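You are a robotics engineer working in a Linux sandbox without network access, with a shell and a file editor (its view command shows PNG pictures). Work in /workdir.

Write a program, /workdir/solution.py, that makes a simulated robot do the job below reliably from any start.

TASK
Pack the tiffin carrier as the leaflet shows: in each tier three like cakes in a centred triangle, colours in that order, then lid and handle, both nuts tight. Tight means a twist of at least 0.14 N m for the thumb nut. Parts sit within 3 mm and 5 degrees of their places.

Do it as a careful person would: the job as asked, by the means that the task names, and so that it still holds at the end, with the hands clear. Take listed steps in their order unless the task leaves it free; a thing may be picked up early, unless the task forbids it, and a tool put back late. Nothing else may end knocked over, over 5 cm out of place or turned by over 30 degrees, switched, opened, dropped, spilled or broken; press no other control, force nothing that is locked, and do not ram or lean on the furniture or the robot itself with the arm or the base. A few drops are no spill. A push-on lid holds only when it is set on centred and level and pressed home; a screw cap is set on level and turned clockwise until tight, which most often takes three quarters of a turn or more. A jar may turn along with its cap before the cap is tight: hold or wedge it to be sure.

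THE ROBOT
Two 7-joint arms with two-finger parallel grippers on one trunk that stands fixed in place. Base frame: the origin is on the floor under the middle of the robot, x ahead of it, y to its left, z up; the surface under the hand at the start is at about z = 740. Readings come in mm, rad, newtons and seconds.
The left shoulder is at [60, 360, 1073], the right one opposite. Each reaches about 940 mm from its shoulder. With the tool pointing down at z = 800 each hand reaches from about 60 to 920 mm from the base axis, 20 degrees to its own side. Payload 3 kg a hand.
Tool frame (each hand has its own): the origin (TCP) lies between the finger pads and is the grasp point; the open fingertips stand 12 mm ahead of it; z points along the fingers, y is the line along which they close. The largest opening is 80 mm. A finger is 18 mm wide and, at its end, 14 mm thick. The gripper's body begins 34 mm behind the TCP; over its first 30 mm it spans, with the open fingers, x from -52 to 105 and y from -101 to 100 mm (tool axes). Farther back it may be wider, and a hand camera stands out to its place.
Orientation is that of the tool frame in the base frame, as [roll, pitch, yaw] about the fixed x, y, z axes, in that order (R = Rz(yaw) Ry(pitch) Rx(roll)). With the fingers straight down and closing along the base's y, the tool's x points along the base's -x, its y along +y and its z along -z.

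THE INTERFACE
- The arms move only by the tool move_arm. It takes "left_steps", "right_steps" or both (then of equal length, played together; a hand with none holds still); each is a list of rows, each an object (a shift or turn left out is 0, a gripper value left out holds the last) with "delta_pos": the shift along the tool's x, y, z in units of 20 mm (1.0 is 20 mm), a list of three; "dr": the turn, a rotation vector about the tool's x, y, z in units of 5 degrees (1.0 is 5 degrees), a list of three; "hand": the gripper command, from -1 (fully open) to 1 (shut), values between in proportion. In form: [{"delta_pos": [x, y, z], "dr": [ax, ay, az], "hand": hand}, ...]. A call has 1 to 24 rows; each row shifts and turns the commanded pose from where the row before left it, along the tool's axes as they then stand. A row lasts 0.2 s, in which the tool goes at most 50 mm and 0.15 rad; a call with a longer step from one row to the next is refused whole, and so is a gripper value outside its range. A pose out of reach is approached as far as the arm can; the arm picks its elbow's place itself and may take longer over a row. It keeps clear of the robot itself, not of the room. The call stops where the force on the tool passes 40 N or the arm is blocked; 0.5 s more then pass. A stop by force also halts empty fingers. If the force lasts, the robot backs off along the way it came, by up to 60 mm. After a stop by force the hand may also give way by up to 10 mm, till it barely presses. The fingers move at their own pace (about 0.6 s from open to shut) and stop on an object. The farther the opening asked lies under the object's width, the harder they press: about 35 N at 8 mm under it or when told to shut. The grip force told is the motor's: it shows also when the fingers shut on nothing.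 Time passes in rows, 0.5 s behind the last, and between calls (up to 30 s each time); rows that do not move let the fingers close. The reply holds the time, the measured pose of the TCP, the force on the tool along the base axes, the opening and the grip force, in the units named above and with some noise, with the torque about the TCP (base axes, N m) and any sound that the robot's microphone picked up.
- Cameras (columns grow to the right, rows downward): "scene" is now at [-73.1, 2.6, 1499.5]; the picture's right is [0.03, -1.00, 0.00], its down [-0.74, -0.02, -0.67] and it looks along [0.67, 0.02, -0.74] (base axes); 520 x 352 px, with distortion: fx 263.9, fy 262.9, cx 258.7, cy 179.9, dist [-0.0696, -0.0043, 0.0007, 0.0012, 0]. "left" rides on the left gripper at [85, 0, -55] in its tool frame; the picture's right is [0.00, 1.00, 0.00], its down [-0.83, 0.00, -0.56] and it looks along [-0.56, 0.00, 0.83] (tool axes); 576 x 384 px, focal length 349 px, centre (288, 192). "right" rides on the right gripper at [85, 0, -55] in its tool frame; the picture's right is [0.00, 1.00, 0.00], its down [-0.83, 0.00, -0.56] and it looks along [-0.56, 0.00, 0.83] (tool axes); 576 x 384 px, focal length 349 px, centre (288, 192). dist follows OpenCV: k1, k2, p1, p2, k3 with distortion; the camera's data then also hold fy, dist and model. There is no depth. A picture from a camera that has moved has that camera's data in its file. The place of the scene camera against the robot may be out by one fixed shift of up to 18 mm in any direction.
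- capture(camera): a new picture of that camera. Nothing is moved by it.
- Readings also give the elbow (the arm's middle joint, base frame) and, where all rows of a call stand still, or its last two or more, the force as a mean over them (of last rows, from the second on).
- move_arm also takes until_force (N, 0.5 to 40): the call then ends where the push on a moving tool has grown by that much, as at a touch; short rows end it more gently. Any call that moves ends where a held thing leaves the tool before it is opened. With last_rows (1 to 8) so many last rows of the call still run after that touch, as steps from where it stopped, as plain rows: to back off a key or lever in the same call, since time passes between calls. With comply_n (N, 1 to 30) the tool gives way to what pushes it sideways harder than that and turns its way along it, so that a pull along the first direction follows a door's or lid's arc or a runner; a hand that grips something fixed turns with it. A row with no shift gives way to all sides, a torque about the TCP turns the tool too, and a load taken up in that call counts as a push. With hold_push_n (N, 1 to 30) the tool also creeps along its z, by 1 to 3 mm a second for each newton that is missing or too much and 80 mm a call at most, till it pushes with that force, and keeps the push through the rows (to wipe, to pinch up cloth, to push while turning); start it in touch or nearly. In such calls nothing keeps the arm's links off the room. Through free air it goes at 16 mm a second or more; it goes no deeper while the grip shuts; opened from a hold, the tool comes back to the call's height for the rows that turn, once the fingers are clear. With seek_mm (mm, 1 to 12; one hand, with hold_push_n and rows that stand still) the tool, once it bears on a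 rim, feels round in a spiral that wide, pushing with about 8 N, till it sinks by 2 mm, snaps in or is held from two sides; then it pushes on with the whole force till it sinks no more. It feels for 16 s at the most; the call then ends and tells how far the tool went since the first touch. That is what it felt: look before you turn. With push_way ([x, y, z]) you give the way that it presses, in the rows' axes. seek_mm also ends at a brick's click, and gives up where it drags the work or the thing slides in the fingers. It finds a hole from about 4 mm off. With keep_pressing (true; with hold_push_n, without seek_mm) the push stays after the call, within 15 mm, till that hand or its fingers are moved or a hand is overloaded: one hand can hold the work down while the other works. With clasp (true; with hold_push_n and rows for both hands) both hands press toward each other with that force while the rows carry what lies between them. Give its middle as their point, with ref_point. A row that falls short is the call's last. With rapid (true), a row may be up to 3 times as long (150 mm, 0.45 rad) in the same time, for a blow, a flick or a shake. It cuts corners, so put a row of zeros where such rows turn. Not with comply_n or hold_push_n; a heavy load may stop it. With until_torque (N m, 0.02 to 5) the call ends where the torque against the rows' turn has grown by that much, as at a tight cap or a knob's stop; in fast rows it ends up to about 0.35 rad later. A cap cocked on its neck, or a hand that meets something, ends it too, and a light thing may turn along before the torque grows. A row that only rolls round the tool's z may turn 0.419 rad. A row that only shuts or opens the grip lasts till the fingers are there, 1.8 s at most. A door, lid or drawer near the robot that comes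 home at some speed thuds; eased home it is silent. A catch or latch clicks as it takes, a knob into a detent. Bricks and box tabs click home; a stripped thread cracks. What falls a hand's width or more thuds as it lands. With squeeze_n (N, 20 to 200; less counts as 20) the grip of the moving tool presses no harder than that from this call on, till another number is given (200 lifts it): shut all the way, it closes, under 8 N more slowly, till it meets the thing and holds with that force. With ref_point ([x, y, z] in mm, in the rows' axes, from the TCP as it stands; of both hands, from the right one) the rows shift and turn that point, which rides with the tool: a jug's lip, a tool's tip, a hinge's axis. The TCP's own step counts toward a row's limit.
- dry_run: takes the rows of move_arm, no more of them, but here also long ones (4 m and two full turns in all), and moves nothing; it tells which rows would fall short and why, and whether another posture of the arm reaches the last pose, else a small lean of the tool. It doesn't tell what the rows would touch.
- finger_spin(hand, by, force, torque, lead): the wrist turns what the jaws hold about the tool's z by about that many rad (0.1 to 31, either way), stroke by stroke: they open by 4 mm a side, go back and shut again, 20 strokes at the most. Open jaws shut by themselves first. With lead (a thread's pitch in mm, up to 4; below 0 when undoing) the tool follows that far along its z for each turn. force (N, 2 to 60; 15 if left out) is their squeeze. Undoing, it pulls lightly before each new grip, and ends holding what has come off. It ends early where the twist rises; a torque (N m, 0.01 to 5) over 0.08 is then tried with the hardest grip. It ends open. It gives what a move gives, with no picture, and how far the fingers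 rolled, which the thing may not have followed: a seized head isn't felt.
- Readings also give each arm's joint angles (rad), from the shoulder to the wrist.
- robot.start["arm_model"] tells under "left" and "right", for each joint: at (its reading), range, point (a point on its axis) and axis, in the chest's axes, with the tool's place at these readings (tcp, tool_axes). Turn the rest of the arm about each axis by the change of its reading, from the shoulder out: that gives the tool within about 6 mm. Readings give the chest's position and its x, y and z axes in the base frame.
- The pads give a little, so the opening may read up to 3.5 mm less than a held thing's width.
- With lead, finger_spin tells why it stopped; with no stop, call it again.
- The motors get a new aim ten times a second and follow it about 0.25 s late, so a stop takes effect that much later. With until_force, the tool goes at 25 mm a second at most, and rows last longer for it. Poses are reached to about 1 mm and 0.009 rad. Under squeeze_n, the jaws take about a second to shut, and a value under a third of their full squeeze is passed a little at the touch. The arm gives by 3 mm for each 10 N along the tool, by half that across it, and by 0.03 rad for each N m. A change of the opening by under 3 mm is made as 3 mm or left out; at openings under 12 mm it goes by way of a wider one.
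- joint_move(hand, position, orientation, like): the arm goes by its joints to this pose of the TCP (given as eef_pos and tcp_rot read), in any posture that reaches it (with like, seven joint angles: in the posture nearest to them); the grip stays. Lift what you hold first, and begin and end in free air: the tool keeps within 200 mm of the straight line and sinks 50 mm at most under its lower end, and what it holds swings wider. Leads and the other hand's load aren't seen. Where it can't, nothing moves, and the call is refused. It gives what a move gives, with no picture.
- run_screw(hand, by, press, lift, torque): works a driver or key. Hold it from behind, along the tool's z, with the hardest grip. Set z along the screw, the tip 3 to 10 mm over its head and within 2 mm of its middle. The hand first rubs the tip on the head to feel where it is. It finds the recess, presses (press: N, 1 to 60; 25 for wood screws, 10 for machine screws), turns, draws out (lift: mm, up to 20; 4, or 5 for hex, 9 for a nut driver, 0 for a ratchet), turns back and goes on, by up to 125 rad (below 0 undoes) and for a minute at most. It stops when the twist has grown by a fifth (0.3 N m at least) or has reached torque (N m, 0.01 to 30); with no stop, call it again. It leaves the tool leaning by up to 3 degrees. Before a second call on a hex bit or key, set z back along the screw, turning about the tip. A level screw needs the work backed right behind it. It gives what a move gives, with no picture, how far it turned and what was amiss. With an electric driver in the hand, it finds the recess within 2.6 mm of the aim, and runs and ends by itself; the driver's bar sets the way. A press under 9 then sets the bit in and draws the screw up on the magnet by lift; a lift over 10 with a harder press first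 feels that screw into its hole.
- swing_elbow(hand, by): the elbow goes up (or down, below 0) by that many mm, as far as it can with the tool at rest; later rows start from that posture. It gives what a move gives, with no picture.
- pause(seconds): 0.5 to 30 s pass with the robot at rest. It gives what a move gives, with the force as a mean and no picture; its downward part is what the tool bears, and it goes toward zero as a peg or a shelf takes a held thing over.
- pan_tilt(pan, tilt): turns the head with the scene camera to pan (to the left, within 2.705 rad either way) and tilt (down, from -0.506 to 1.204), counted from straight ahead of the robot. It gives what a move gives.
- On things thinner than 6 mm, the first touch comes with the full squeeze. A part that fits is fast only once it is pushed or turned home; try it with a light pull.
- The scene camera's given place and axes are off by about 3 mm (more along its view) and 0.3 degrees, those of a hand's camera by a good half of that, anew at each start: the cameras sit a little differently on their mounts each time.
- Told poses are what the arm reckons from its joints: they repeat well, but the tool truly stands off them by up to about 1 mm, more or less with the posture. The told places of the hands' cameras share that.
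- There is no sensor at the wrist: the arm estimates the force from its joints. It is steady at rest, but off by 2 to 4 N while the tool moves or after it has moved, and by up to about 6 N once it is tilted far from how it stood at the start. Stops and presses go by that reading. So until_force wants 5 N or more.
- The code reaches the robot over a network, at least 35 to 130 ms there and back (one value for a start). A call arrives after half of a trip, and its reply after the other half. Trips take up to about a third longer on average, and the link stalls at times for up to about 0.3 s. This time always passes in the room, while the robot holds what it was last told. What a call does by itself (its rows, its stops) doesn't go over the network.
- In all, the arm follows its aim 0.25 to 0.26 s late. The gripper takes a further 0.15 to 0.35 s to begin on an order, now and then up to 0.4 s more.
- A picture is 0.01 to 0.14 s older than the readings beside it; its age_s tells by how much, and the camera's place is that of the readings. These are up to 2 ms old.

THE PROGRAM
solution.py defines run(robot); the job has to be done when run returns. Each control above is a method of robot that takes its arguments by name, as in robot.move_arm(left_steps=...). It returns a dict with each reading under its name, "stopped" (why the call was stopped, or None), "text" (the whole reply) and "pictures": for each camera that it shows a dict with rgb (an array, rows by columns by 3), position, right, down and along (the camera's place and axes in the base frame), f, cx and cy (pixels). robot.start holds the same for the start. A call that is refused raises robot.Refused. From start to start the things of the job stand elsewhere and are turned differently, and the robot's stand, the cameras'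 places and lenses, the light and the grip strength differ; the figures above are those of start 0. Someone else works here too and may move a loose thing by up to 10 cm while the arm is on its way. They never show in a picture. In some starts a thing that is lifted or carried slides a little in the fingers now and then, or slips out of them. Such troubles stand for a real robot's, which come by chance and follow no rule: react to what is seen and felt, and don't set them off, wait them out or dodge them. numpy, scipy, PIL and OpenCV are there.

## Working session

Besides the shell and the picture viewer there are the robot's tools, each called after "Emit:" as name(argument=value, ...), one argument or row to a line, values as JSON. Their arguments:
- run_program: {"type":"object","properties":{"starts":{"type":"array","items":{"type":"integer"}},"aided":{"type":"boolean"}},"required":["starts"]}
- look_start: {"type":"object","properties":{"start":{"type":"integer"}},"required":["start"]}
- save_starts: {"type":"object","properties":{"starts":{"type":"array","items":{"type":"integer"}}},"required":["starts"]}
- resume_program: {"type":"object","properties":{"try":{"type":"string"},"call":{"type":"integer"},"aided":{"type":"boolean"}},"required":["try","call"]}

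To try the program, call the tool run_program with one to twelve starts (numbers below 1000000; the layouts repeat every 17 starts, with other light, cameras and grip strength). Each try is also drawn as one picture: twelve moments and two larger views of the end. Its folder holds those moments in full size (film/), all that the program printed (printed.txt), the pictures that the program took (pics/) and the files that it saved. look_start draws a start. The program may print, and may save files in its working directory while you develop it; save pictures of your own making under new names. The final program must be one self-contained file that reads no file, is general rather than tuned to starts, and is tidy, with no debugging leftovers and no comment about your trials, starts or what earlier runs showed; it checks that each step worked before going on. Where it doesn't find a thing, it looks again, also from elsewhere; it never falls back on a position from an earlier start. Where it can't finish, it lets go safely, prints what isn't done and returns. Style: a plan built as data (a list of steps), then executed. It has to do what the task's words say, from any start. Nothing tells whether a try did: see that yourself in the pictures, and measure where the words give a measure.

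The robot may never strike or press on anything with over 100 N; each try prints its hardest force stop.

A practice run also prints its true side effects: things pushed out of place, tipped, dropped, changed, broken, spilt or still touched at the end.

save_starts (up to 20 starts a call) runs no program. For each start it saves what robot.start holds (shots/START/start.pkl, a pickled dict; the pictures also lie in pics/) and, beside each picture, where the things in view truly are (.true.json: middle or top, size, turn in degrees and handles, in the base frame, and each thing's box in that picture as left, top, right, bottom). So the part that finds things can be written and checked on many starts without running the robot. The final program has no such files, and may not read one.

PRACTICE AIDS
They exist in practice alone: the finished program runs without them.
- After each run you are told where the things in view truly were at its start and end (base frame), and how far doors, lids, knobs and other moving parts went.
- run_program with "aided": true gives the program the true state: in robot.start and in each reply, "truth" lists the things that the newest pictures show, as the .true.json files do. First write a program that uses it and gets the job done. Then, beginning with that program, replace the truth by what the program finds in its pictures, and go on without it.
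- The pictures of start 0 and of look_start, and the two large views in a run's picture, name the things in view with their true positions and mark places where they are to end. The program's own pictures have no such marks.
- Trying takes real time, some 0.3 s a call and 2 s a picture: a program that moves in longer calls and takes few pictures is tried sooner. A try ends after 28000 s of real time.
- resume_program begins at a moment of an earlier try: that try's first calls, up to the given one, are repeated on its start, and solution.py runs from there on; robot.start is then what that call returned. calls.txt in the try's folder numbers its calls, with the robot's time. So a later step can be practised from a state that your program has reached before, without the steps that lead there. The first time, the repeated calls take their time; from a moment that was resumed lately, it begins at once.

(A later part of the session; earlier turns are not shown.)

View /workdir/tmp/s.png

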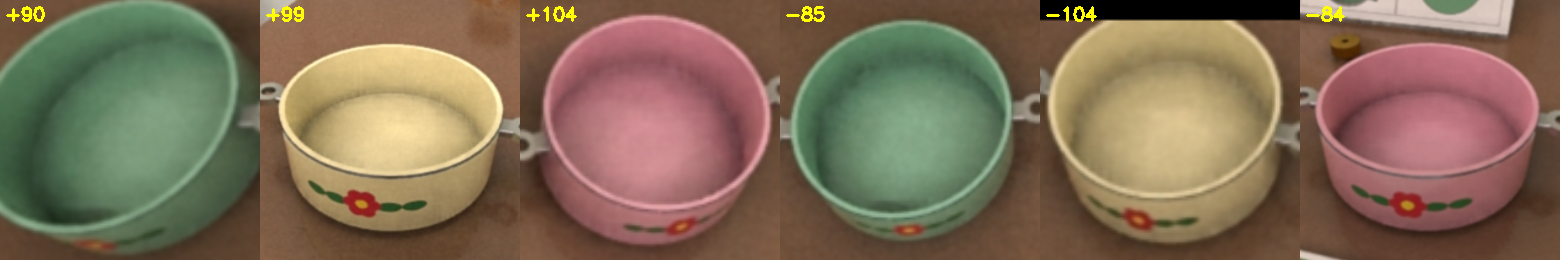

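```bash
cd /workdir; wc -l dev/p*.py; cat dev/build.sh; cat dev/p0_head.py dev/p1_geom.py dev/p2_parts.py
```

```text
   15 dev/p0_head.py
  158 dev/p1_geom.py
  250 dev/p2_parts.py
  269 dev/p3_fit.py
  205 dev/p4_arm.py
  226 dev/p5_room.py
  476 dev/p6_hands.py
  310 dev/p7_pack.py
   48 dev/p8_plan.py
 1957 total
#!/bin/sh
cd /workdir; cat dev/p[0-9]_*.py dev/rec.py dev/$1 > solution.py; python3 -m py_compile solution.py
"""Packs the tiffin carrier in the order of its leaflet.

Lengths are in mm and angles in degrees. A pose is a 4 x 4 matrix in the base frame. A part's own
origin is the middle of its underside, with x along the line through its two holes or rods.
"""
import functools
import itertools
import math
from collections import Counter, namedtuple

import cv2
import numpy as np
from scipy.spatial import ConvexHull, cKDTree
from scipy.spatial.transform import Rotation


# ---------------------------------------------------------------- geometry

UP = np.array([0.0, 0.0, 1.0])


def vec(*values):
    return np.array(values, float)


def norm(v):
    return np.sqrt(np.einsum('...i,...i', v, v))


def level_distance(a, b):
    return norm((a - b)[..., :2])


def unit(v):
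    return v / np.maximum(norm(v), 1e-9)[..., None]


def wrap(angle, period=360.0):
    return (angle + period / 2) % period - period / 2


def bearing(v):
    return math.degrees(math.atan2(v[1], v[0]))


def toward(angle):
    return vec(math.cos(math.radians(angle)), math.sin(math.radians(angle)), 0)


def pose(place=(0, 0, 0), yaw=0.0, pitch=0.0, roll=0.0):
    matrix = np.eye(4)
    matrix[:3, :3] = Rotation.from_euler('xyz', [roll, pitch, yaw], degrees=True).as_matrix()
    matrix[:3, 3] = place
    return matrix


def tool_pose(place, heading=0.0, lean=0.0):
    """Fingers down, the hand's camera facing `heading`, the fingertips leant that way by `lean`."""
    return pose(place, heading, -lean) @ np.diag([-1.0, 1.0, -1.0, 1.0])


def heading_of(tool):
    return bearing(tool[:3, 1]) - 90


def place_of(matrix):
    return matrix[:3, 3].copy()


def yaw_of(matrix):
    return bearing(matrix[:3, 0])


def tilt_of(matrix):
    return math.degrees(math.acos(min(1.0, abs(matrix[2, 2]))))


def levelled(matrix):
    return pose(place_of(matrix), yaw_of(matrix))


def shifted(matrix, by):
    return pose(by) @ matrix


def raised(matrix, by):
    return shifted(matrix, by * UP)


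def nudged(matrix, twist):
    """The pose shifted by twist[:3] and turned about its own origin by twist[3:] (rad, base axes)."""
    result = matrix.copy()
    result[:3, :3] = Rotation.from_rotvec(twist[3:]).as_matrix() @ matrix[:3, :3]
    result[:3, 3] += twist[:3]
    return result


def twist_between(start, end):
    turn = Rotation.from_matrix(end[:3, :3] @ start[:3, :3].T).as_rotvec()
    return np.r_[end[:3, 3] - start[:3, 3], turn]


def inverse(matrix):
    return np.linalg.inv(matrix)


def carried(matrix, points):
    return np.asarray(points, float) @ matrix[:3, :3].T + matrix[:3, 3]


def circle(radius, height, count, centre=(0, 0)):
    angle = (np.arange(count) + 0.5) * 2 * np.pi / count
    return np.c_[centre[0] + radius * np.cos(angle), centre[1] + radius * np.sin(angle), np.full(count, height)]


# A solid is a box, or an upright cylinder with an optional bore; a shape is a list of solids.
Solid = namedtuple('Solid', 'centre half bore')


def box(x, y, z):
    spans = np.sort(np.array([x, y, z], float))
    return Solid(spans.mean(1), (spans[:, 1] - spans[:, 0]) / 2, None)


def drum(radius, z, centre=(0, 0), bore=0.0):
    return Solid(vec(*centre, (z[0] + z[1]) / 2), vec(radius, radius, abs(z[1] - z[0]) / 2), bore)


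def distance_to(shape, points):
    """Signed distance from points to a shape."""
    least, (x, y, z) = np.full(points.shape[:-1], np.inf), np.moveaxis(points, -1, 0)
    for centre, half, bore in shape:
        if bore is None:
            over = [np.abs(x - centre[0]) - half[0], np.abs(y - centre[1]) - half[1]]
        else:
            radial = np.hypot(x - centre[0], y - centre[1])
            over = [np.maximum(radial - half[0], bore - radial) if bore else radial - half[0]]
        over = np.array([*over, np.abs(z - centre[2]) - half[2]])
        least = np.minimum(least, np.sqrt((np.maximum(over, 0) ** 2).sum(0)) + np.minimum(over.max(0), 0))
    return least


def hidden_by(shape, points, eye, shrink):
    """Which points' lines of sight pass through the shape, taken `shrink` smaller all round."""
    ways, hidden = eye - points + 1e-9, np.zeros(len(points), bool)
    for centre, half, bore in shape:
        start, half = points - centre, np.maximum(half - shrink, 0)
        crossings = (np.array([-half, half])[:, None] - start) / ways
        enter = np.maximum(crossings.min(0).max(1), 2 / norm(ways))
        leave = np.minimum(crossings.max(0).min(1), 1)
        through = enter < leave
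        if bore is not None:
            nearest = np.clip(-(start * ways)[:, :2].sum(1) / norm(ways[:, :2]) ** 2, enter, leave)
            radial = norm(start[:, :2] + np.array([nearest, enter, leave])[..., None] * ways[:, :2])
            through &= (radial[0] < half[0]) & (radial.max(0) > bore + shrink)
        hidden |= through
    return hidden


def skin_of(shape, spacing=4.0):
    """Points spread over a shape's surface."""
    clouds = []
    for centre, half, bore in shape:
        axes = [np.linspace(-h, h, int(2 * h / spacing) + 2) for h in half]
        grid = np.stack(np.meshgrid(*axes), -1).reshape(-1, 3)
        if bore is None:
            clouds.append(centre + grid[np.isclose(np.abs(grid), half).any(1)])
            continue
        radial = np.hypot(grid[:, 0], grid[:, 1])
        clouds.append(centre + grid[np.isclose(grid[:, 2], half[2]) & (radial < half[0]) & (radial > bore)])
        clouds += [centre + circle(r, z, int(6.3 * r / spacing) + 4) for r in (half[0], bore) if r for z in axes[2]]
    return np.vstack(clouds)



# ---------------------------------------------------------------- the parts

TABLE = 740.0
HOLES = (-79.0, 79.0)
ROD_TOP, DISH_FLOOR, DISH_RIM = 180.0, 8.0, 12.0
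TIER_RIM, TIER_FLOOR, EAR_UNDER, EAR_TOP = 47.0, 8.0, 34.0, 39.0
TIER_PITCH, HANDLE_SEAT, NUT_START, THREAD_PITCH = 42.0, 164.0, 176.0, 1.0
KNOB_TOP, BAR_TOP, NUT_TOP, TRAY_TOP = 30.0, 5.0, 14.0, 6.0
ON_ITS_SIDE = pose(11.3 * UP, roll=-94)

# An edge is a run of points with tangents, the part lying to the left as the camera sees it. Its
# tint weighs red, green and blue so that the left side is the higher; ANY takes every contrast.
Edge = namedtuple('Edge', 'points tangents tint')
ANY, LIGHT = vec(0, 0, 0), vec(0.58, 0.58, 0.58)


def ring(radius, height, eye, centre=(0, 0), tint=ANY, hole=False, side=0, spacing=3.0):
    """A level circle; side 1 keeps the arc that faces the eye, side -1 the far arc."""
    points = circle(radius, height, max(20, int(6.3 * radius / spacing)), centre)
    outward = unit((points - vec(*centre, height)))
    keep = side * (unit(eye - points) * outward).sum(1) >= 0.05 * abs(side)
    return Edge(points[keep], np.cross(UP, outward[keep]) * (-1 if hole else 1), tint)


def line(start, end, tint=ANY, spacing=2.0):
    start, end = vec(*start), vec(*end)
    count = max(2, int(norm(end - start) / spacing))
    share = (np.arange(count)[:, None] + 0.5) / count
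    return Edge(start + share * (end - start), np.tile(unit(end - start), (count, 1)), tint)


def flanks(radius, z, eye, centre=(0, 0), tint=ANY, spacing=2.0):
    """The two outlines of an upright cylinder."""
    middle = vec(*centre, 0)
    away = (eye - middle)[:2]
    spread = math.degrees(math.acos(min(1.0, radius / norm(away))))
    right, left = (middle + radius * toward(bearing(away) + sign * spread) for sign in (1, -1))
    return [line(right + z[0] * UP, right + z[1] * UP, tint, spacing),
            line(left + z[1] * UP, left + z[0] * UP, tint, spacing)]


def outline(profile, eye, tint):
    """The silhouette of a convex turned shape, given as (radius, height) pairs."""
    points = np.vstack([circle(radius, height, 60) for radius, height in profile])
    ahead = unit(points.mean(0) - eye)
    right = unit(np.cross(ahead, UP + vec(1e-3, 0, 0)))
    rays = points - eye
    flat = np.c_[rays @ right, rays @ np.cross(right, ahead)] / (rays @ ahead)[:, None]
    corners = points[ConvexHull(flat).vertices]
    steps = np.roll(corners, -1, 0) - corners
    counts = np.ceil(norm(steps) / 2.5).astype(int)
    share = np.concatenate([(np.arange(n) + 0.5) / n for n in counts])[:, None]
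    return Edge(np.repeat(corners, counts, 0) + share * np.repeat(steps, counts, 0),
                np.repeat(unit(steps), counts, 0), tint)


def frame_edges(eye):
    edges = [ring(64.9, DISH_RIM, eye), ring(61.4, DISH_RIM - 0.4, eye, hole=True, side=-1)]
    for x in HOLES:
        corners = [np.sign(x) * vec(along, across, 0) + 4.5 * UP
                   for along, across in ((67, -11), (90, -11), (90, 11), (67, 11))]
        edges += [line(a, b) for a, b in zip(corners, corners[1:])]
        edges += flanks(3.1, (8, ROD_TOP - 24), eye, (x, 0), spacing=4)
        edges += flanks(3.0, (ROD_TOP - 22, ROD_TOP - 2), eye, (x, 0), spacing=0.8)
        edges.append(ring(2.0, ROD_TOP, eye, (x, 0), side=-1))
    return edges


def tier_edges(eye):
    close = norm(eye - TIER_RIM * UP) < 130
    step = 1.2 if close else 3.0
    edges = [ring(64.0, TIER_RIM, eye, side=-1), ring(64.0, TIER_RIM - 0.3, eye, tint=LIGHT, side=1, spacing=step),
             ring(61.0, TIER_RIM, eye, tint=LIGHT, hole=True), *flanks(64.0, (6, TIER_RIM - 4), eye, spacing=step)]
    if close:
        edges.append(ring(64.4, TIER_RIM - 2, eye, tint=-LIGHT, side=1, spacing=step))
    for x in HOLES:
        ear = ring(9.5, EAR_TOP, eye, (x, 0), spacing=1.2)
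        free = np.abs(ear.points[:, 0]) > abs(x) - 6
        edges += [Edge(ear.points[free], ear.tangents[free], ANY),
                  ring(4.45, EAR_TOP, eye, (x, 0), hole=True, spacing=0.9)]
    return edges


def lid_edges(eye):
    return [ring(65.3, 7.2, eye, tint=vec(-0.3, 0.9, 0.3)), ring(17.9, 28.5, eye, tint=-LIGHT, side=-1, spacing=2),
            ring(16.7, 15.0, eye, tint=-LIGHT, side=1, spacing=2), *flanks(17.6, (18, 27), eye, tint=-LIGHT)]


def handle_edges(eye):
    corners = [(x, y, BAR_TOP) for x, y in ((-91, -11), (91, -11), (91, 11), (-91, 11), (-91, -11))]
    edges = [line(a, b) for a, b in zip(corners, corners[1:])]
    for s in (-1, 1):
        edges += [line((36.8 * s, -8 * s, 41.5), (36.8 * s, 8 * s, 41.5), LIGHT, spacing=1),
                  line((34.3 * s, 8 * s, 41.5), (34.3 * s, -8 * s, 41.5), LIGHT, spacing=1)]
    return edges + [ring(4.5, BAR_TOP, eye, (x, 0), hole=True, spacing=0.8) for x in HOLES]


def fallen_handle_edges(eye):
    edges = []
    for x, y, z in (((-91, 91), -11, (0, BAR_TOP)), ((-37, -34), -8, (8, 41.7)), ((34, 37), -8, (8, 41.7))):
        corners = carried(ON_ITS_SIDE, [(x[i], y, z[k]) for i, k in ((0, 0), (1, 0), (1, 1), (0, 1), (0, 0))])
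        edges += [line(a, b, LIGHT) for a, b in zip(corners, corners[1:])]
    return edges


def nut_edges(eye):
    return [ring(12.8, NUT_TOP, eye, tint=ANY if norm(eye) < 130 else vec(0.4, 0.8, -0.45), spacing=1.5),
            ring(3.0, NUT_TOP, eye, tint=vec(0.7, 0.7, 0), hole=True, spacing=0.8)]


def ang_ku_edges(eye):
    return [outline([(17.7, 0.6), (18.4, 7.4), (17.1, 14.2), (9.6, 20.5)], eye, vec(0.7, -0.7, -0.1))]


def pandan_edges(eye):
    return [outline([(15.5, 0.1), (18.6, 16.9), (16.4, 20.0)], eye, vec(-0.55, 0.8, -0.25)),
            outline([(9.6, 17.9), (8.3, 21.5)], eye, vec(0.6, 0.3, 0.75))]


def apam_edges(eye):
    return [outline([(17.8, 14.5), (18.8, 17.3), (15.0, 23.8)], eye, vec(0.4, 0.4, -0.8))]


# Bounds on log(red / green), log(blue / green) and green in a balanced picture.
COLOURS = {
    'table': ((0.22, -0.42, 30), (0.42, -0.16, 160)),
    'steel': ((-0.03, -0.21, 95), (0.14, 0.08, 999)),
    'slate': ((-0.22, -0.06, 20), (0.04, 0.25, 125)),
    'mint': ((-0.50, -0.45, 45), (-0.07, -0.06, 999)),
    'pink': ((0.22, -0.10, 40), (0.70, 0.18, 999)),
    'cream': ((0.02, -0.56, 70), (0.20, -0.21, 999)),
    'brass': ((0.22, -3.00, 55), (0.48, -0.68, 150)),
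    'red': ((0.70, -1.00, 5), (3.00, 0.35, 999)),
    'leaf': ((-1.20, -2.00, 20), (-0.18, -0.45, 999)),
    'yellow': ((-0.02, -3.00, 105), (0.28, -0.70, 999)),
}

# A patch is a level solid of which some share, all or none, shows a colour from above.
Patch = namedtuple('Patch', 'colour solid share')


def disc(colour, height, radius, bore=0.0, share=1.0):
    return Patch(colour, drum(radius, (height - 1, height + 1), bore=bore), share)


def strip(colour, height, x, y, share=1.0):
    return Patch(colour, box(x, y, (height - 1, height + 1)), share)


class Kind:
    """What a sort of thing looks like. Turned by `period` it looks the same; 0 stands for round."""

    def __init__(self, name, shape, patches, edges=None, period=0, yaws=(0,), roughness=0.0):
        self.name, self.shape, self.patches, self.edges = name, shape, patches, edges
        self.period, self.yaws, self.roughness = period, yaws, roughness
        self.skin = skin_of(shape, 4.0 if edges else 8.0)
        self.radius, self.height = norm(self.skin[:, :2]).max(), self.skin[:, 2].max()


def tier_kind(name, colour):
    shape = [drum(64, (0, TIER_FLOOR)), drum(64, (0, TIER_RIM), bore=61),
             *(drum(9.5, (EAR_UNDER, EAR_TOP), (x, 0), bore=4.45) for x in HOLES)]
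    patches = [disc(colour, TIER_RIM, 61, 45), disc(colour, TIER_RIM, 78, 68, share=0), disc('slate', 28, 14, share=0)]
    return Kind(name, shape, patches, tier_edges, period=180)


def cake_kind(name, height, edges, patches, roughness):
    return Kind(name, [drum(18.5, (0, height - 5)), drum(9, (0, height))], patches, edges, roughness=roughness)


FRAME = Kind('frame', [drum(65, (0, DISH_FLOOR)), drum(65, (0, DISH_RIM), bore=61), box((-90, 90), (-11, 11), (0, 4.5)),
                       *(drum(3, (0, ROD_TOP), (x, 0)) for x in HOLES)],
             [disc('steel', 10, 58), disc('table', 10, 82, 70)], frame_edges, period=180)
GREEN_TIER, PINK_TIER = tier_kind('green tier', 'mint'), tier_kind('pink tier', 'pink')
CREAM_TIER = tier_kind('cream tier', 'cream')
LID = Kind('lid', [drum(65, (0, 7)), drum(48, (0, 11)), drum(28, (0, 14)), drum(17, (0, KNOB_TOP))],
           [disc('mint', 10, 60, 36), disc('slate', 28, 14)], lid_edges)
HANDLE = Kind('handle', [box((-91, 91), (-11, 11), (0, BAR_TOP)), box((-37, 37), (-8, 8), (28, 43.5)),
                         *(box((s * 34, s * 37), (-8, 8), (0, 41.7)) for s in (-1, 1))],
              [strip('steel', 5, (55, 89), (-9, 9)), strip('steel', 5, (-89, -55), (-9, 9)),
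               strip('steel', 5, (-89, 89), (15, 23), share=0), strip('steel', 5, (-89, 89), (-23, -15), share=0),
               strip('steel', 36, (-28, 28), (-4, 4), share=0)], handle_edges, period=180, yaws=range(0, 180, 5))
FALLEN_HANDLE = Kind('handle', [box((-91, 91), (0, 6), (0, 22)), box((-37, 37), (6, 44), (0, 17))],
                     [strip('steel', 22, (-89, 89), (-3, 9), 0.4), strip('steel', 22, (-89, 89), (-19, -11), 0),
                      *(strip('steel', 18, (s * 31, s * 40), (12, 41), 0.25) for s in (-1, 1)),
                      strip('table', 18, (-89, 89), (14, 60), 0.6), strip('table', 22, (-89, 89), (-30, -11), 0.6)],
                     fallen_handle_edges, period=360, yaws=range(0, 360, 5))
NUT = Kind('thumb nut', [drum(13, (0, NUT_TOP))], [disc('brass', 13, 10.5, 5), disc('brass', 13, 22, 16, share=0)],
           nut_edges, roughness=0.15)
ANG_KU = cake_kind('red cake', 22, ang_ku_edges, [disc('red', 16, 14), disc('red', 16, 27, 22, share=0)], 0.4)
PANDAN = cake_kind('green cake', 23, pandan_edges, [disc('steel', 25, 5), disc('leaf', 23, 17, 12.5)], 0.4)
APAM = cake_kind('yellow cake', 26, apam_edges, [disc('yellow', 24, 15), disc('yellow', 24, 27, 22, share=0)], 0.7)
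TRAY = Kind('tray', [box((-66, 66), (-166, 166), (0, TRAY_TOP))],
            [strip('leaf', 6, (-58, 58), (-158, 158)), strip('table', 6, (-66, 66), (-166, 166), share=0)],
            yaws=range(-20, 21, 2))
LEAFLET = Kind('leaflet', [box((0.577 * z - 4, 0.577 * z + 16), (-215, 215), (z, z + 18)) for z in range(0, 270, 18)],
               [strip('steel', 14, (2, 14), (-205, 205)), strip('steel', 90, (40, 64), (-205, 205)),
                strip('table', 0, (-24, -6), (-205, 205))], yaws=range(-20, 21, 2))
CARRIER = Kind('carrier', [drum(65, (0, 145)), box((-91, 91), (-11, 11), (0, 4.5)), box((-37, 37), (-8, 8), (145, 208)),
                           *(drum(11, (0, ROD_TOP), (x, 0)) for x in HOLES)], [])
CAKES, TIERS = (ANG_KU, PANDAN, APAM), (GREEN_TIER, PINK_TIER, CREAM_TIER)
FALLEN = {HANDLE: FALLEN_HANDLE}
STOCK = {TRAY: 1, LEAFLET: 1, FRAME: 1, LID: 1, HANDLE: 1, **dict.fromkeys(TIERS, 1), NUT: 2, **dict.fromkeys(CAKES, 3)}


class Thing:
    """One thing in the room; `support` is the share of its edges that the last fit found."""

    def __init__(self, kind, where):
        self.kind, self.pose = kind, where.copy()
        self.support, self.seen = 0.0, 0

    @property
    def place(self):
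        return place_of(self.pose)

    @property
    def skin(self):
        return carried(self.pose, self.kind.skin)

    @property
    def confirmed(self):
        return self.seen >= 20 and self.support > (0.3 if self.kind in CAKES else 0.6)

    def distance(self, points):
        return distance_to(self.kind.shape, carried(inverse(self.pose), points))


HAND_CORNERS = [(x, side * y, z) for x, y, z in ((109, 14, -45), (-52, 18, -41), (19, 101, -34), (-19, 101, -34))
                for side in (-1, 1)]


@functools.cache
def hand_shape(gap):
    """The gripper and wrist in the tool frame, with the fingers `gap` apart."""
    shape = [box((-18.5, 18.5), (-101, 101), (-100, -34)), box((-22, 22), (0, 101), (-100, -55)),
             box((-26, 26), (-55, 55), (-100, -34)), drum(34, (-110, -65)), drum(45, (-260, -100)),
             box((-32, 32), (0, 92), (-160, -88)), box((-39, 39), (0, 55), (-160, -95)), drum(26, (-145, -103), (-45, 45)),
             box((-8, 8), (-108, -40), (-122, -80)), box((-52, -25), (-18, 18), (-82, -41)),
             box((71, 109), (-14, 14), (-83, -45)), box((25, 80), (-6, 6), (-96, -66))]
    return shape + finger_shape(gap)


def finger_shape(gap):
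    sections = ((9, 0, 15, (-7, 12)), (9.5, 6, 19, (-14, -7)), (10, 10, 22.2, (-19, -14)),
                (10, 11, 24.2, (-24, -19)), (10.5, 12, 26, (-34, -24)))
    return [box((-half, half), (s * (gap / 2 + inner), s * (gap / 2 + outer)), z)
            for half, inner, outer, z in sections for s in (-1, 1)]
```

```bash
cd /workdir; cat dev/p3_fit.py dev/p4_arm.py
```

```text
# ---------------------------------------------------------------- measuring in pictures

TABLE_COLOUR = vec(122, 88, 65)


def colour_balance(picture):
    """Gains that give the brown table, which fills much of the picture, its usual colour."""
    pixels = cv2.blur(picture['rgb'], (4, 4))[::4, ::4].reshape(-1, 3) + 1.0
    chroma = np.log(pixels[:, ::2] / pixels[:, 1:2])
    brown = (np.abs(chroma - (0.30, -0.30)) < (0.18, 0.25)).all(1)
    if brown.sum() < 300:
        return vec(1, 1, 1)
    brown &= norm(chroma - np.median(chroma[brown], 0)) < 0.15
    return TABLE_COLOUR / np.median(pixels[brown], 0)


class View:
    """A hand camera's picture; `mount` corrects the camera's told place on the hand."""

    def __init__(self, picture, tool, gap, mount, balance):
        self.tool, self.gap = tool, gap
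        self.focus, self.centre = picture['f'], vec(picture['cx'], picture['cy']) - 0.5
        told = np.eye(4)
        told[:3] = np.c_[picture['right'], picture['down'], picture['along'], picture['position']]
        self.camera = tool @ nudged(inverse(tool) @ told, mount)
        self.rgb = cv2.GaussianBlur((picture['rgb'] * balance).astype(np.float32), (0, 0), 0.7)
        self.open = self.beside_fingers()

    def beside_fingers(self):
        mask = np.ones(self.rgb.shape[:2], np.uint8)
        for centre, half, _ in finger_shape(self.gap):
            corners = centre + (half + 1.2) * np.array(list(itertools.product((-1, 1), repeat=3)))
            pixels = self.project(carried(self.tool, corners))
            cv2.fillConvexPoly(mask, cv2.convexHull(pixels.round().astype(np.int32)), 0)
        mask[:3] = mask[-3:] = mask[:, :3] = mask[:, -3:] = 0
        return mask

    @property
    def eye(self):
        return self.camera[:3, 3]

    def steepness(self):
        """A weight for each pixel: high where it looks straight down, zero behind the fingers."""
        rows, columns = np.indices(self.open.shape)
        rays = np.dstack([columns - self.centre[0], rows - self.centre[1], np.full(rows.shape, self.focus)])
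        return np.float32(self.open * np.maximum(-unit(rays) @ self.camera[2, :3], 0) ** 6)

    def chroma(self):
        rgb = self.rgb + 4
        return np.dstack([np.log(rgb[..., ::2] / rgb[..., 1:2]), rgb[..., 1]])

    def colour_mask(self, colour):
        return cv2.inRange(self.chroma, *COLOURS[colour]) > 0

    def project(self, points):
        local = (points - self.eye) @ self.camera[:3, :3]
        return local[..., :2] / np.maximum(local[..., 2:], 1.0) * self.focus + self.centre

    def sample(self, image, pixels):
        flat = pixels.reshape(-1, 2).astype(np.float32)
        grid = np.resize(flat, (len(flat) // 512 + 1, 512, 2))
        values = cv2.remap(image, grid, None, cv2.INTER_LINEAR)
        return values.reshape(-1, *image.shape[2:])[:len(flat)].reshape(*pixels.shape[:-1], *image.shape[2:])

    def shows(self, points, screens=()):
        """Which points lie in the picture, behind neither the fingers nor the screening things."""
        pixels = self.project(points)
        shown = ((pixels > 3) & (pixels < vec(*self.open.shape[::-1]) - 4)).all(1)
        shapes = [(thing.kind.shape, thing.pose, 0.5 + 3 * thing.kind.roughness) for thing in screens]
        for shape, where, shrink in [(finger_shape(self.gap), self.tool, -0.8), *shapes]:
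            local = inverse(where)
            shown[shown] = ~hidden_by(shape, carried(local, points[shown]), carried(local, self.eye), shrink)
        return shown

    def edges_of(self, thing, screens=()):
        """The thing's edge points that this view can show, in its own frame, with tangents and tints."""
        edges = thing.kind.edges(carried(inverse(thing.pose), self.eye))
        points, tangents = (np.vstack([edge[k] for edge in edges]) for k in (0, 1))
        tints = np.vstack([np.tile(edge.tint, (len(edge.points), 1)) for edge in edges])
        shown = self.shows(carried(thing.pose, points), screens)
        return points[shown], tangents[shown], tints[shown]

    def normals(self, points, tangents):
        along = unit(self.project(points + 0.1 * tangents) - self.project(points))
        return np.stack([-along[..., 1], along[..., 0]], -1)

    def contrast(self, pixels, normals, tints, blur=0.0):
        """How much the colour steps across edges at these pixels."""
        image = cv2.GaussianBlur(self.rgb, (0, 0), blur) if blur > 0.75 else self.rgb
        across = max(0.75, 1.5 * blur) * normals
        step = self.sample(image, pixels - across) - self.sample(image, pixels + across)
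        return np.where(tints.any(-1), (step * tints).sum(-1), norm(step))

    def find_edges(self, points, tangents, tints, reach, blur=0.0):
        """For each model point the best edge within `reach` pixels: place, normal and trust."""
        pixels, normals = self.project(points), self.normals(points, tangents)
        offsets = np.arange(-reach - 0.5, reach + 0.6, 0.5)
        probes = pixels + offsets[:, None, None] * normals
        aside = normals[:, ::-1] * (1, -1)
        strength = self.contrast(np.array([probes - aside, probes, probes + aside]), normals, tints, blur).mean(0)
        before, middle, after = strength[:-2], strength[1:-1], strength[2:]
        merit = ((middle >= before) & (middle > after) & (middle > 5)) * np.sqrt(np.abs(middle))
        merit *= np.exp(-0.7 * (offsets[1:-1, None] / reach) ** 2)
        best = merit.argmax(0), np.arange(len(points))
        before, middle, after = before[best], middle[best], after[best]
        offset = offsets[1:-1][best[0]] + 0.25 * (after - before) / np.maximum(2 * middle - before - after, 1e-6)
        trust = (merit[best] > 0) * np.clip(middle / 25, 0, 1)
        return pixels + np.clip(offset, -reach, reach)[:, None] * normals, normals, trust


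def span(limit, step):
    count = math.ceil(limit / step)
    return np.arange(-count, count + 1) * step


def edge_scores(thing, twists, views, screens, blur=0.0):
    """How well the thing's edges stand out in the views when it is moved by each of the twists."""
    turns = (Rotation.from_rotvec(twists[:, 3:]).as_matrix() @ thing.pose[:3, :3]).transpose(0, 2, 1)
    scores = np.zeros(len(twists))
    for view in views:
        points, tangents, tints = view.edges_of(thing, {thing, *screens})
        if len(points):
            world = points @ turns + (thing.place + twists[:, :3])[:, None]
            pixels = view.project(world)
            contrast = view.contrast(pixels, view.normals(world, tangents @ turns), tints, blur)
            scores += (np.clip(contrast, -10, 30) * view.sample(view.open, pixels)).sum(1)
    return scores


def search(thing, views, screens=(), side=0.0, yaw=0.0, pivot=None):
    """Moves a standing thing, within these limits, to where its edges stand out best."""
    step = max(side / 10, 1.5 * min(norm(thing.place - view.eye) / view.focus for view in views))
    ranges = span(side, step), span(side, step), span(math.radians(yaw), step / thing.kind.radius)
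    twists = np.array([(x, y, 0, 0, 0, turn) for x, y, turn in itertools.product(*ranges)])
    if pivot is not None:
        twists[:, :3] += Rotation.from_rotvec(twists[:, 3:]).apply(thing.place - pivot) + pivot - thing.place
    thing.pose = nudged(thing.pose, twists[edge_scores(thing, twists, views, screens).argmax()])


def common_shift(things, view, screens, side):
    """The shift over the table, up to `side`, that makes the edges of all these things stand out best."""
    twists = np.array([(x, y, 0, 0, 0, 0) for x, y in itertools.product(span(side, side / 10), repeat=2)])
    return twists[sum(edge_scores(thing, twists, [view], screens) for thing in things).argmax(), :3]


def search_in_hand(thing, view, play):
    """Moves a held thing to where its edges stand out best, by random trials from coarse to fine.

    `play` is how far it may have slid along the tool's three axes and turned about them.
    """
    chance, axes, lever = np.random.default_rng(0), view.tool[:3, :3], thing.place - place_of(view.tool)
    freedom = np.r_[play[:3], np.radians(play[3:])]
    slides = chance.uniform(-1, 1, (1500, 6)) * freedom
    for blur in (6, 4, 2.5, 1.5):
        turns = slides[:, 3:] @ axes.T
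        twists = np.c_[slides[:, :3] @ axes.T + Rotation.from_rotvec(turns).apply(lever) - lever, turns]
        best = np.argsort(-edge_scores(thing, twists, [view], (), blur))[:20]
        slides = np.vstack([slides[best], np.repeat(slides[best], 30, 0) + chance.normal(0, blur / 40, (600, 6)) * freedom])
    thing.pose = nudged(thing.pose, twists[best[0]])


def fit(freedom, views, screens=(), reaches=(4, 3, 2, 1.5, 1.5), view_spread=0.1, mount_spread=1e-3, drifts=()):
    """Fits things' edges to the views by robust least squares.

    `freedom` gives for each thing how far it may be off: sideways, in height, in tilt and in yaw.
    Each view may shift on its own by about view_spread, and all together on the hand by about
    mount_spread; the twist of that common shift is returned. `drifts` are first guesses of the views' shifts.
    """
    things = list(freedom)
    camera_spread = np.r_[1, 1, 1, np.radians([0.12] * 3)]
    spread = np.concatenate([np.r_[side, side, height, np.radians([tilt, tilt, yaw if thing.kind.period else 1e-3])]
                             for thing, (side, height, tilt, yaw) in freedom.items()]
                            + [camera_spread * view_spread] * len(views) + [camera_spread * mount_spread])
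    total, cameras = np.zeros(len(spread)), [view.camera for view in views]
    for view, own, drift in zip(views, total.reshape(-1, 6)[len(things):], drifts):
        view.camera, own[:3] = shifted(view.camera, drift), drift
    for round_number, reach in enumerate(reaches):
        if round_number in (0, 2):
            models = [(t, v, *view.edges_of(thing, {*things, *screens}))
                      for t, thing in enumerate(things) for v, view in enumerate(views)]
        matches = []
        for t, v, points, tangents, tints in models:
            if len(points):
                thing, view = things[t], views[v]
                world = carried(thing.pose, points)
                slack = (thing.kind.roughness + 0.1) * view.focus / np.median(norm(world - view.eye))
                found = view.find_edges(world, tangents @ thing.pose[:3, :3].T, tints, reach + 2 * slack, slack)
                matches.append((t, v, points, slack, *found))
        for _ in range(3):
            matrix, pull = np.diag(spread ** -2.0), -total / spread ** 2
            hits, counts = np.zeros((2, len(things)))
            for t, v, points, slack, targets, normals, trust in matches:
                view, world = views[v], carried(things[t].pose, points)
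                pixels = view.project(world)
                miss = ((targets - pixels) * normals).sum(1)
                slope = np.c_[normals * view.focus, -((pixels - view.centre) * normals).sum(1)]
                slope = slope / ((world - view.eye) @ view.camera[:3, 2])[:, None] @ view.camera[:3, :3].T
                lever = np.cross(world - view.eye, slope)
                rows = np.zeros((len(world), len(spread) // 6, 6))
                rows[:, t] = np.c_[slope, np.cross(world - things[t].place, slope)]
                rows[:, len(things) + v] = -np.c_[slope, lever]
                rows[:, -1] = -np.c_[slope @ view.tool[:3, :3], lever @ view.tool[:3, :3]]
                rows = rows.reshape(len(world), -1)
                weight = trust / (1 + (miss / (0.3 * reach + 2 * slack)) ** 2) ** 2 / (1 + slack ** 2)
                matrix += rows.T @ (rows * weight[:, None])
                pull += rows.T @ (weight * miss)
                hits[t] += ((np.abs(miss) < 1 + 1.5 * slack) & (trust > 0.3)).sum()
                counts[t] += len(miss)
            step = np.linalg.solve(matrix, pull)
            total += step
            twists = step.reshape(-1, 6)
            for thing, twist, hit, count in zip(things, twists, hits, counts):
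                thing.pose, thing.support, thing.seen = nudged(thing.pose, twist), hit / max(count, 1), int(hit)
            for view, twist in zip(views, twists[len(things):]):
                view.camera = nudged(view.camera, twist + (twists[-1].reshape(2, 3) @ view.tool[:3, :3].T).ravel())
    for view, camera in zip(views, cameras):
        view.fitted = view.camera  # DEV
        view.camera = camera
    return total[-6:]


class Chart:
    """Views laid over one another on a level grid, to find things by their colours."""

    CELL = 2.0

    def __init__(self, views, low, high):
        self.views, self.low = views, vec(*low[:2])
        self.size = tuple(int(cells) for cells in (vec(*high[:2]) - self.low) / self.CELL)
        self.layers = {}

    def layer(self, colour, height):
        """For each cell at that height, the share of the views that show the colour there."""
        if (colour, height) not in self.layers:
            sums = np.zeros((*self.size[::-1], 2), np.float32)
            for view in self.views:
                plane = np.c_[self.CELL * np.eye(3)[:, :2], vec(*self.low, height) - view.eye]
                lens = np.array([[view.focus, 0, view.centre[0]], [0, view.focus, view.centre[1]], [0, 0, 1]])
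                image = np.dstack([view.colour_mask(colour) * view.steepness, view.steepness])
                sums += cv2.warpPerspective(image, lens @ view.camera[:3, :3].T @ plane, self.size,
                                            flags=cv2.INTER_LINEAR | cv2.WARP_INVERSE_MAP)
            self.layers[colour, height] = sums[..., 0] / (sums[..., 1] + 1e-4)
        return self.layers[colour, height]

    def likeness(self, kind, yaw, level):
        steps = span(self.CELL * int(kind.radius / self.CELL + 12), self.CELL)
        score = 1.0
        for colour, solid, share in kind.patches:
            grid = np.stack([*np.meshgrid(steps, steps), np.full((len(steps),) * 2, solid.centre[2])], -1)
            kernel = np.float32(distance_to([solid], carried(pose(yaw=-yaw), grid)) <= 0)
            shown = cv2.filter2D(self.layer(colour, level + solid.centre[2]), -1, kernel / kernel.sum(),
                                 borderType=cv2.BORDER_CONSTANT)
            score = score * (np.minimum(shown / share, 1) if share else 1 - shown)
        return score

    def find(self, kind, level=TABLE):
        """Yields likely things of a kind, the likeliest first."""
        scores = np.array([self.likeness(kind, yaw, level) for yaw in kind.yaws])
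        best = scores.max(0)
        while best.max() > 0.35:
            row, column = np.unravel_index(best.argmax(), best.shape)
            thing = Thing(kind, pose((*(self.low + self.CELL * vec(column, row)), level),
                                     kind.yaws[scores[:, row, column].argmax()]))
            thing.likeness = best.max()  # DEV
            yield thing
            cv2.circle(best, (int(column), int(row)), int(1.4 * kind.radius / self.CELL), 0, -1)


# ---------------------------------------------------------------- the arms

CAMERA_PLACE, CAMERA_AXIS = vec(85, 0, -55), unit(vec(-85, 0, 125))
UPPER_ARM, FOREARM, FULL_STRETCH, ELBOW_KINK = 326.6, 392.8, 713.0, math.radians(12)
ELBOW_UP = [0.0, -0.25, 0.0, 2.2, 0.0, 1.2, 0.0]
LOAD_ALARM, TOUCH = 'held thing left', 'force on the tool'


class Trouble(Exception):
    """Something went otherwise than planned."""


def viewing_pose(target, distance, heading, lean):
    """The tool pose from which the hand's camera looks straight at the target."""
    tool = tool_pose((0, 0, 0), heading, lean)
    return shifted(tool, target - carried(tool, CAMERA_PLACE + distance * CAMERA_AXIS))


class Arm:
    """One arm with its gripper and camera; both arms share the latest readings."""

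    def __init__(self, robot, side, readings):
        self.robot, self.side, self.readings = robot, side, readings
        self.sign = 1 if side == 'left' else -1
        self.shoulder = vec(*readings['chest position']) + (60, 360 * self.sign, 0)
        self.mount, self.load, self.hold = np.zeros(6), None, None
        self.balance = colour_balance(readings['pictures'][side])

    def reading(self, name):
        return np.array(self.readings[f'{self.side}_{name}'], float)

    @property
    def pose(self):
        return pose(self.reading('eef_pos'), *np.degrees(self.reading('tcp_rot'))[::-1])

    @property
    def place(self):
        return self.reading('eef_pos')

    @property
    def gap(self):
        return float(self.reading('finger_gap'))

    @property
    def holding(self):
        """Whether the readings show something between the fingers."""
        return self.gap > 1.2 and self.reading('grip_force') > 0.5

    @property
    def wound_up(self):
        """Whether the upper arm has crept round its own axis, which in the end drives the shoulder to its stop."""
        return abs(self.reading('joint angles')[2]) > 0.7

    def bearing_to(self, place):
        return bearing(place - self.shoulder)

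    def wrist_turn(self, tool):
        """How far the wrist is turned from the middle of its range."""
        return wrap(heading_of(tool) - self.bearing_to(place_of(tool)) + 45 * self.sign)

    def wrist(self, tool, forearm=None):
        """The wrist's centre for a forearm that points this way; by default as near the shoulder as it can be."""
        flange, axes = carried(tool, (0, 0, -207)), tool[:3, :3]
        outward = bearing((flange - self.shoulder) @ axes)
        swerve = 0 if forearm is None else np.clip(wrap(bearing(forearm @ axes) - outward, 180), -35, 35)
        return flange - 88 * axes @ toward(outward + swerve)

    def forearms(self, tool):
        """The ways that the forearm may point, as the arm swings its elbow to either side of upright."""
        wrist = self.wrist(tool)
        stretch, outward = norm(wrist - self.shoulder), unit(wrist - self.shoulder)
        dip = math.acos(min(1.0, (stretch ** 2 + FOREARM ** 2 - UPPER_ARM ** 2) / (2 * stretch * FOREARM))) + ELBOW_KINK
        upward = unit(UP - outward[2] * outward)
        sideways = np.cross(outward, upward)
        return [math.cos(dip) * outward - math.sin(dip) * unit(upward + swing * sideways) for swing in (-0.8, 0, 0.8)]

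    def forearm_clearance(self, tool, cloud):
        """The least distance from the points to the forearm, whose joint stands out on the inner side."""
        least, wrist = np.inf, self.wrist(tool)
        tall = cloud[(cloud[:, 2] > max(TABLE + 10, wrist[2] - 110 - tilt_of(tool))) & (cloud[:, 0] < wrist[0] + 200)]
        for along in self.forearms(tool) if len(tall) else ():
            inward = self.sign * unit(np.cross(tool[:3, 2], along))
            local = (tall - self.wrist(tool, along)) @ np.c_[along, inward, np.cross(along, inward)]
            least = min(least, norm(local - np.clip(local, (-FOREARM, 0, 0), (0, 100, 0))).min())
        return least - 59 - 0.08 * tilt_of(tool)

    def ease(self, tool):
        """The margin by which the pose is within reach, in mm or degrees; below zero it is not."""
        stretch = norm(self.wrist(tool) - self.shoulder)
        return min(FULL_STRETCH - stretch, stretch - 230 - 4 * tilt_of(tool), 152 - abs(self.wrist_turn(tool)))

    def within_reach(self, tool, margin=4.0):
        """The pose, drawn back toward the shoulder if the arm would be stretched there."""
        excess = norm(self.wrist(tool) - self.shoulder) + margin - FULL_STRETCH
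        return shifted(tool, -1.2 * max(0, excess) * toward(self.bearing_to(place_of(tool))))

    def path(self, start, end, stride):
        """Poses from start to end in a straight line, the wrist turning the way that its range allows."""
        turn = self.wrist_turn(end) - self.wrist_turn(start)
        turn += self.bearing_to(place_of(end)) - self.bearing_to(place_of(start))
        swing = vec(*(place_of(end) - place_of(start)), 0, 0, math.radians(turn))
        tip = twist_between(np.eye(4), inverse(nudged(start, swing)) @ end)
        angle = math.degrees(norm(swing[3:]) + norm(tip[3:]))
        count = math.ceil(max(norm(swing[:3]) / stride, angle / min(7.5, 1.0 + stride / 4), 1e-3))
        return [nudged(start, share * swing) @ nudged(np.eye(4), share * tip) for share in np.arange(1, count + 1) / count]

    def rows(self, target, stride):
        """The rows that lead to the target, and a row of rest."""
        poses = [self.pose, *self.path(self.pose, target, stride)]
        steps = [twist_between(np.eye(4), inverse(here) @ there) for here, there in zip(poses, poses[1:])]
        return [{'delta_pos': (s[:3] / 20).tolist(), 'dr': (np.degrees(s[3:]) / 5).tolist()} for s in steps] + [{}]

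    def call(self, control, **arguments):
        try:
            reply = getattr(self.robot, control)(**arguments)
        except self.robot.Refused as refusal:
            raise Trouble(f'{control} was refused: {refusal}') from refusal
        self.readings.update(reply)
        if self.load:
            self.load.pose = self.pose @ self.hold
        return reply

    def play(self, rows, **options):
        """Plays the rows; returns why they were cut short, or None."""
        size = math.ceil(len(rows) / math.ceil(len(rows) / 24))
        for first in range(0, len(rows), size):
            reply = self.call('move_arm', **{f'{self.side}_steps': rows[first:first + size]}, **options)
            reason = reply['stopped'] or next((key for key in reply if 'out of reach' in key or 'leant on' in key), None)
            if reason:
                return reason
        return None

    def follow(self, target, stride, **options):
        """Goes straight toward the target; returns the touch that ended the move, or None."""
        for _ in range(4):
            reason = self.play(self.rows(target, stride), **options)
            false_alarm = reason and LOAD_ALARM in reason and (self.holding or not self.load or self.load.kind in CAKES)
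            if not false_alarm:
                break
        if reason and not ('until_force' in options and TOUCH in reason):
            raise Trouble(f'the {self.side} arm stopped short: {reason}')
        return reason

    def move(self, target, stride=40.0):
        self.follow(target, stride)
        if norm(self.place - place_of(target)) > 6:
            raise Trouble(f'the {self.side} arm did not arrive')

    def settle(self, target, within=0.5):
        """Trims the pose until it is as near the target as the motors' steps allow."""
        for _ in range(5):
            error = twist_between(self.pose, target)
            if norm(error[:2]) < within and abs(error[2]) < 1 and math.degrees(norm(error[3:])) < 0.75 * within:
                return
            self.move(target, stride=8)

    def press(self, target, force, stride=3.0):
        """Goes slowly toward the target; returns whether a touch ended the move."""
        return self.follow(target, stride, until_force=force) is not None

    def unwind(self):
        self.call('joint_move', hand=self.side, position=self.place.tolist(), orientation=self.reading('tcp_rot').tolist(), like=ELBOW_UP)

    def set_gap(self, gap):
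        reason = self.play([{'hand': float(np.clip(1 - gap / 40, -1, 1))}, {}])
        if reason and LOAD_ALARM not in reason:
            raise Trouble(f'the {self.side} fingers stopped: {reason}')
        if reason:
            self.await_fingers(gap)

    def await_fingers(self, gap):
        """Waits until the fingers rest, at that opening or on something."""
        for _ in range(10):
            before = self.gap
            self.call('pause', seconds=0.6)
            if abs(self.gap - before) < 0.4 and -1.5 < self.gap - gap < (np.inf if self.holding else 1.5):
                return

    def pinch(self, gap):
        """Closes on something soft until it is held lightly and steadily, a little tighter at each try.

        The jaws press hard if they meet a thing well short of the opening asked. So they come up
        to it with their shortest stroke, of 3 mm, which they make when asked for little over 2.
        """
        for opening in np.arange(gap, gap - 4, -0.8):
            self.set_gap(opening + 9)
            self.set_gap(opening + 2.7)
            self.play([{'hand': 1 - (self.gap - 2.2) / 40}, {}])
            felt = []
            for _ in range(3):
                self.call('pause', seconds=0.6)
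                felt.append((self.gap, self.reading('grip_force')))
            gaps, forces = np.transpose(felt)
            if np.ptp(gaps) < 0.4 and 0.6 < forces.mean() < 4:
                return

    def take_up(self, thing):
        """Notes how the thing now sits in the hand."""
        self.load, self.hold = thing, inverse(self.pose) @ thing.pose

    def look(self):
        picture = self.robot.capture(camera=self.side)['pictures'][self.side]
        return View(picture, self.pose, self.gap, self.mount, self.balance)
```

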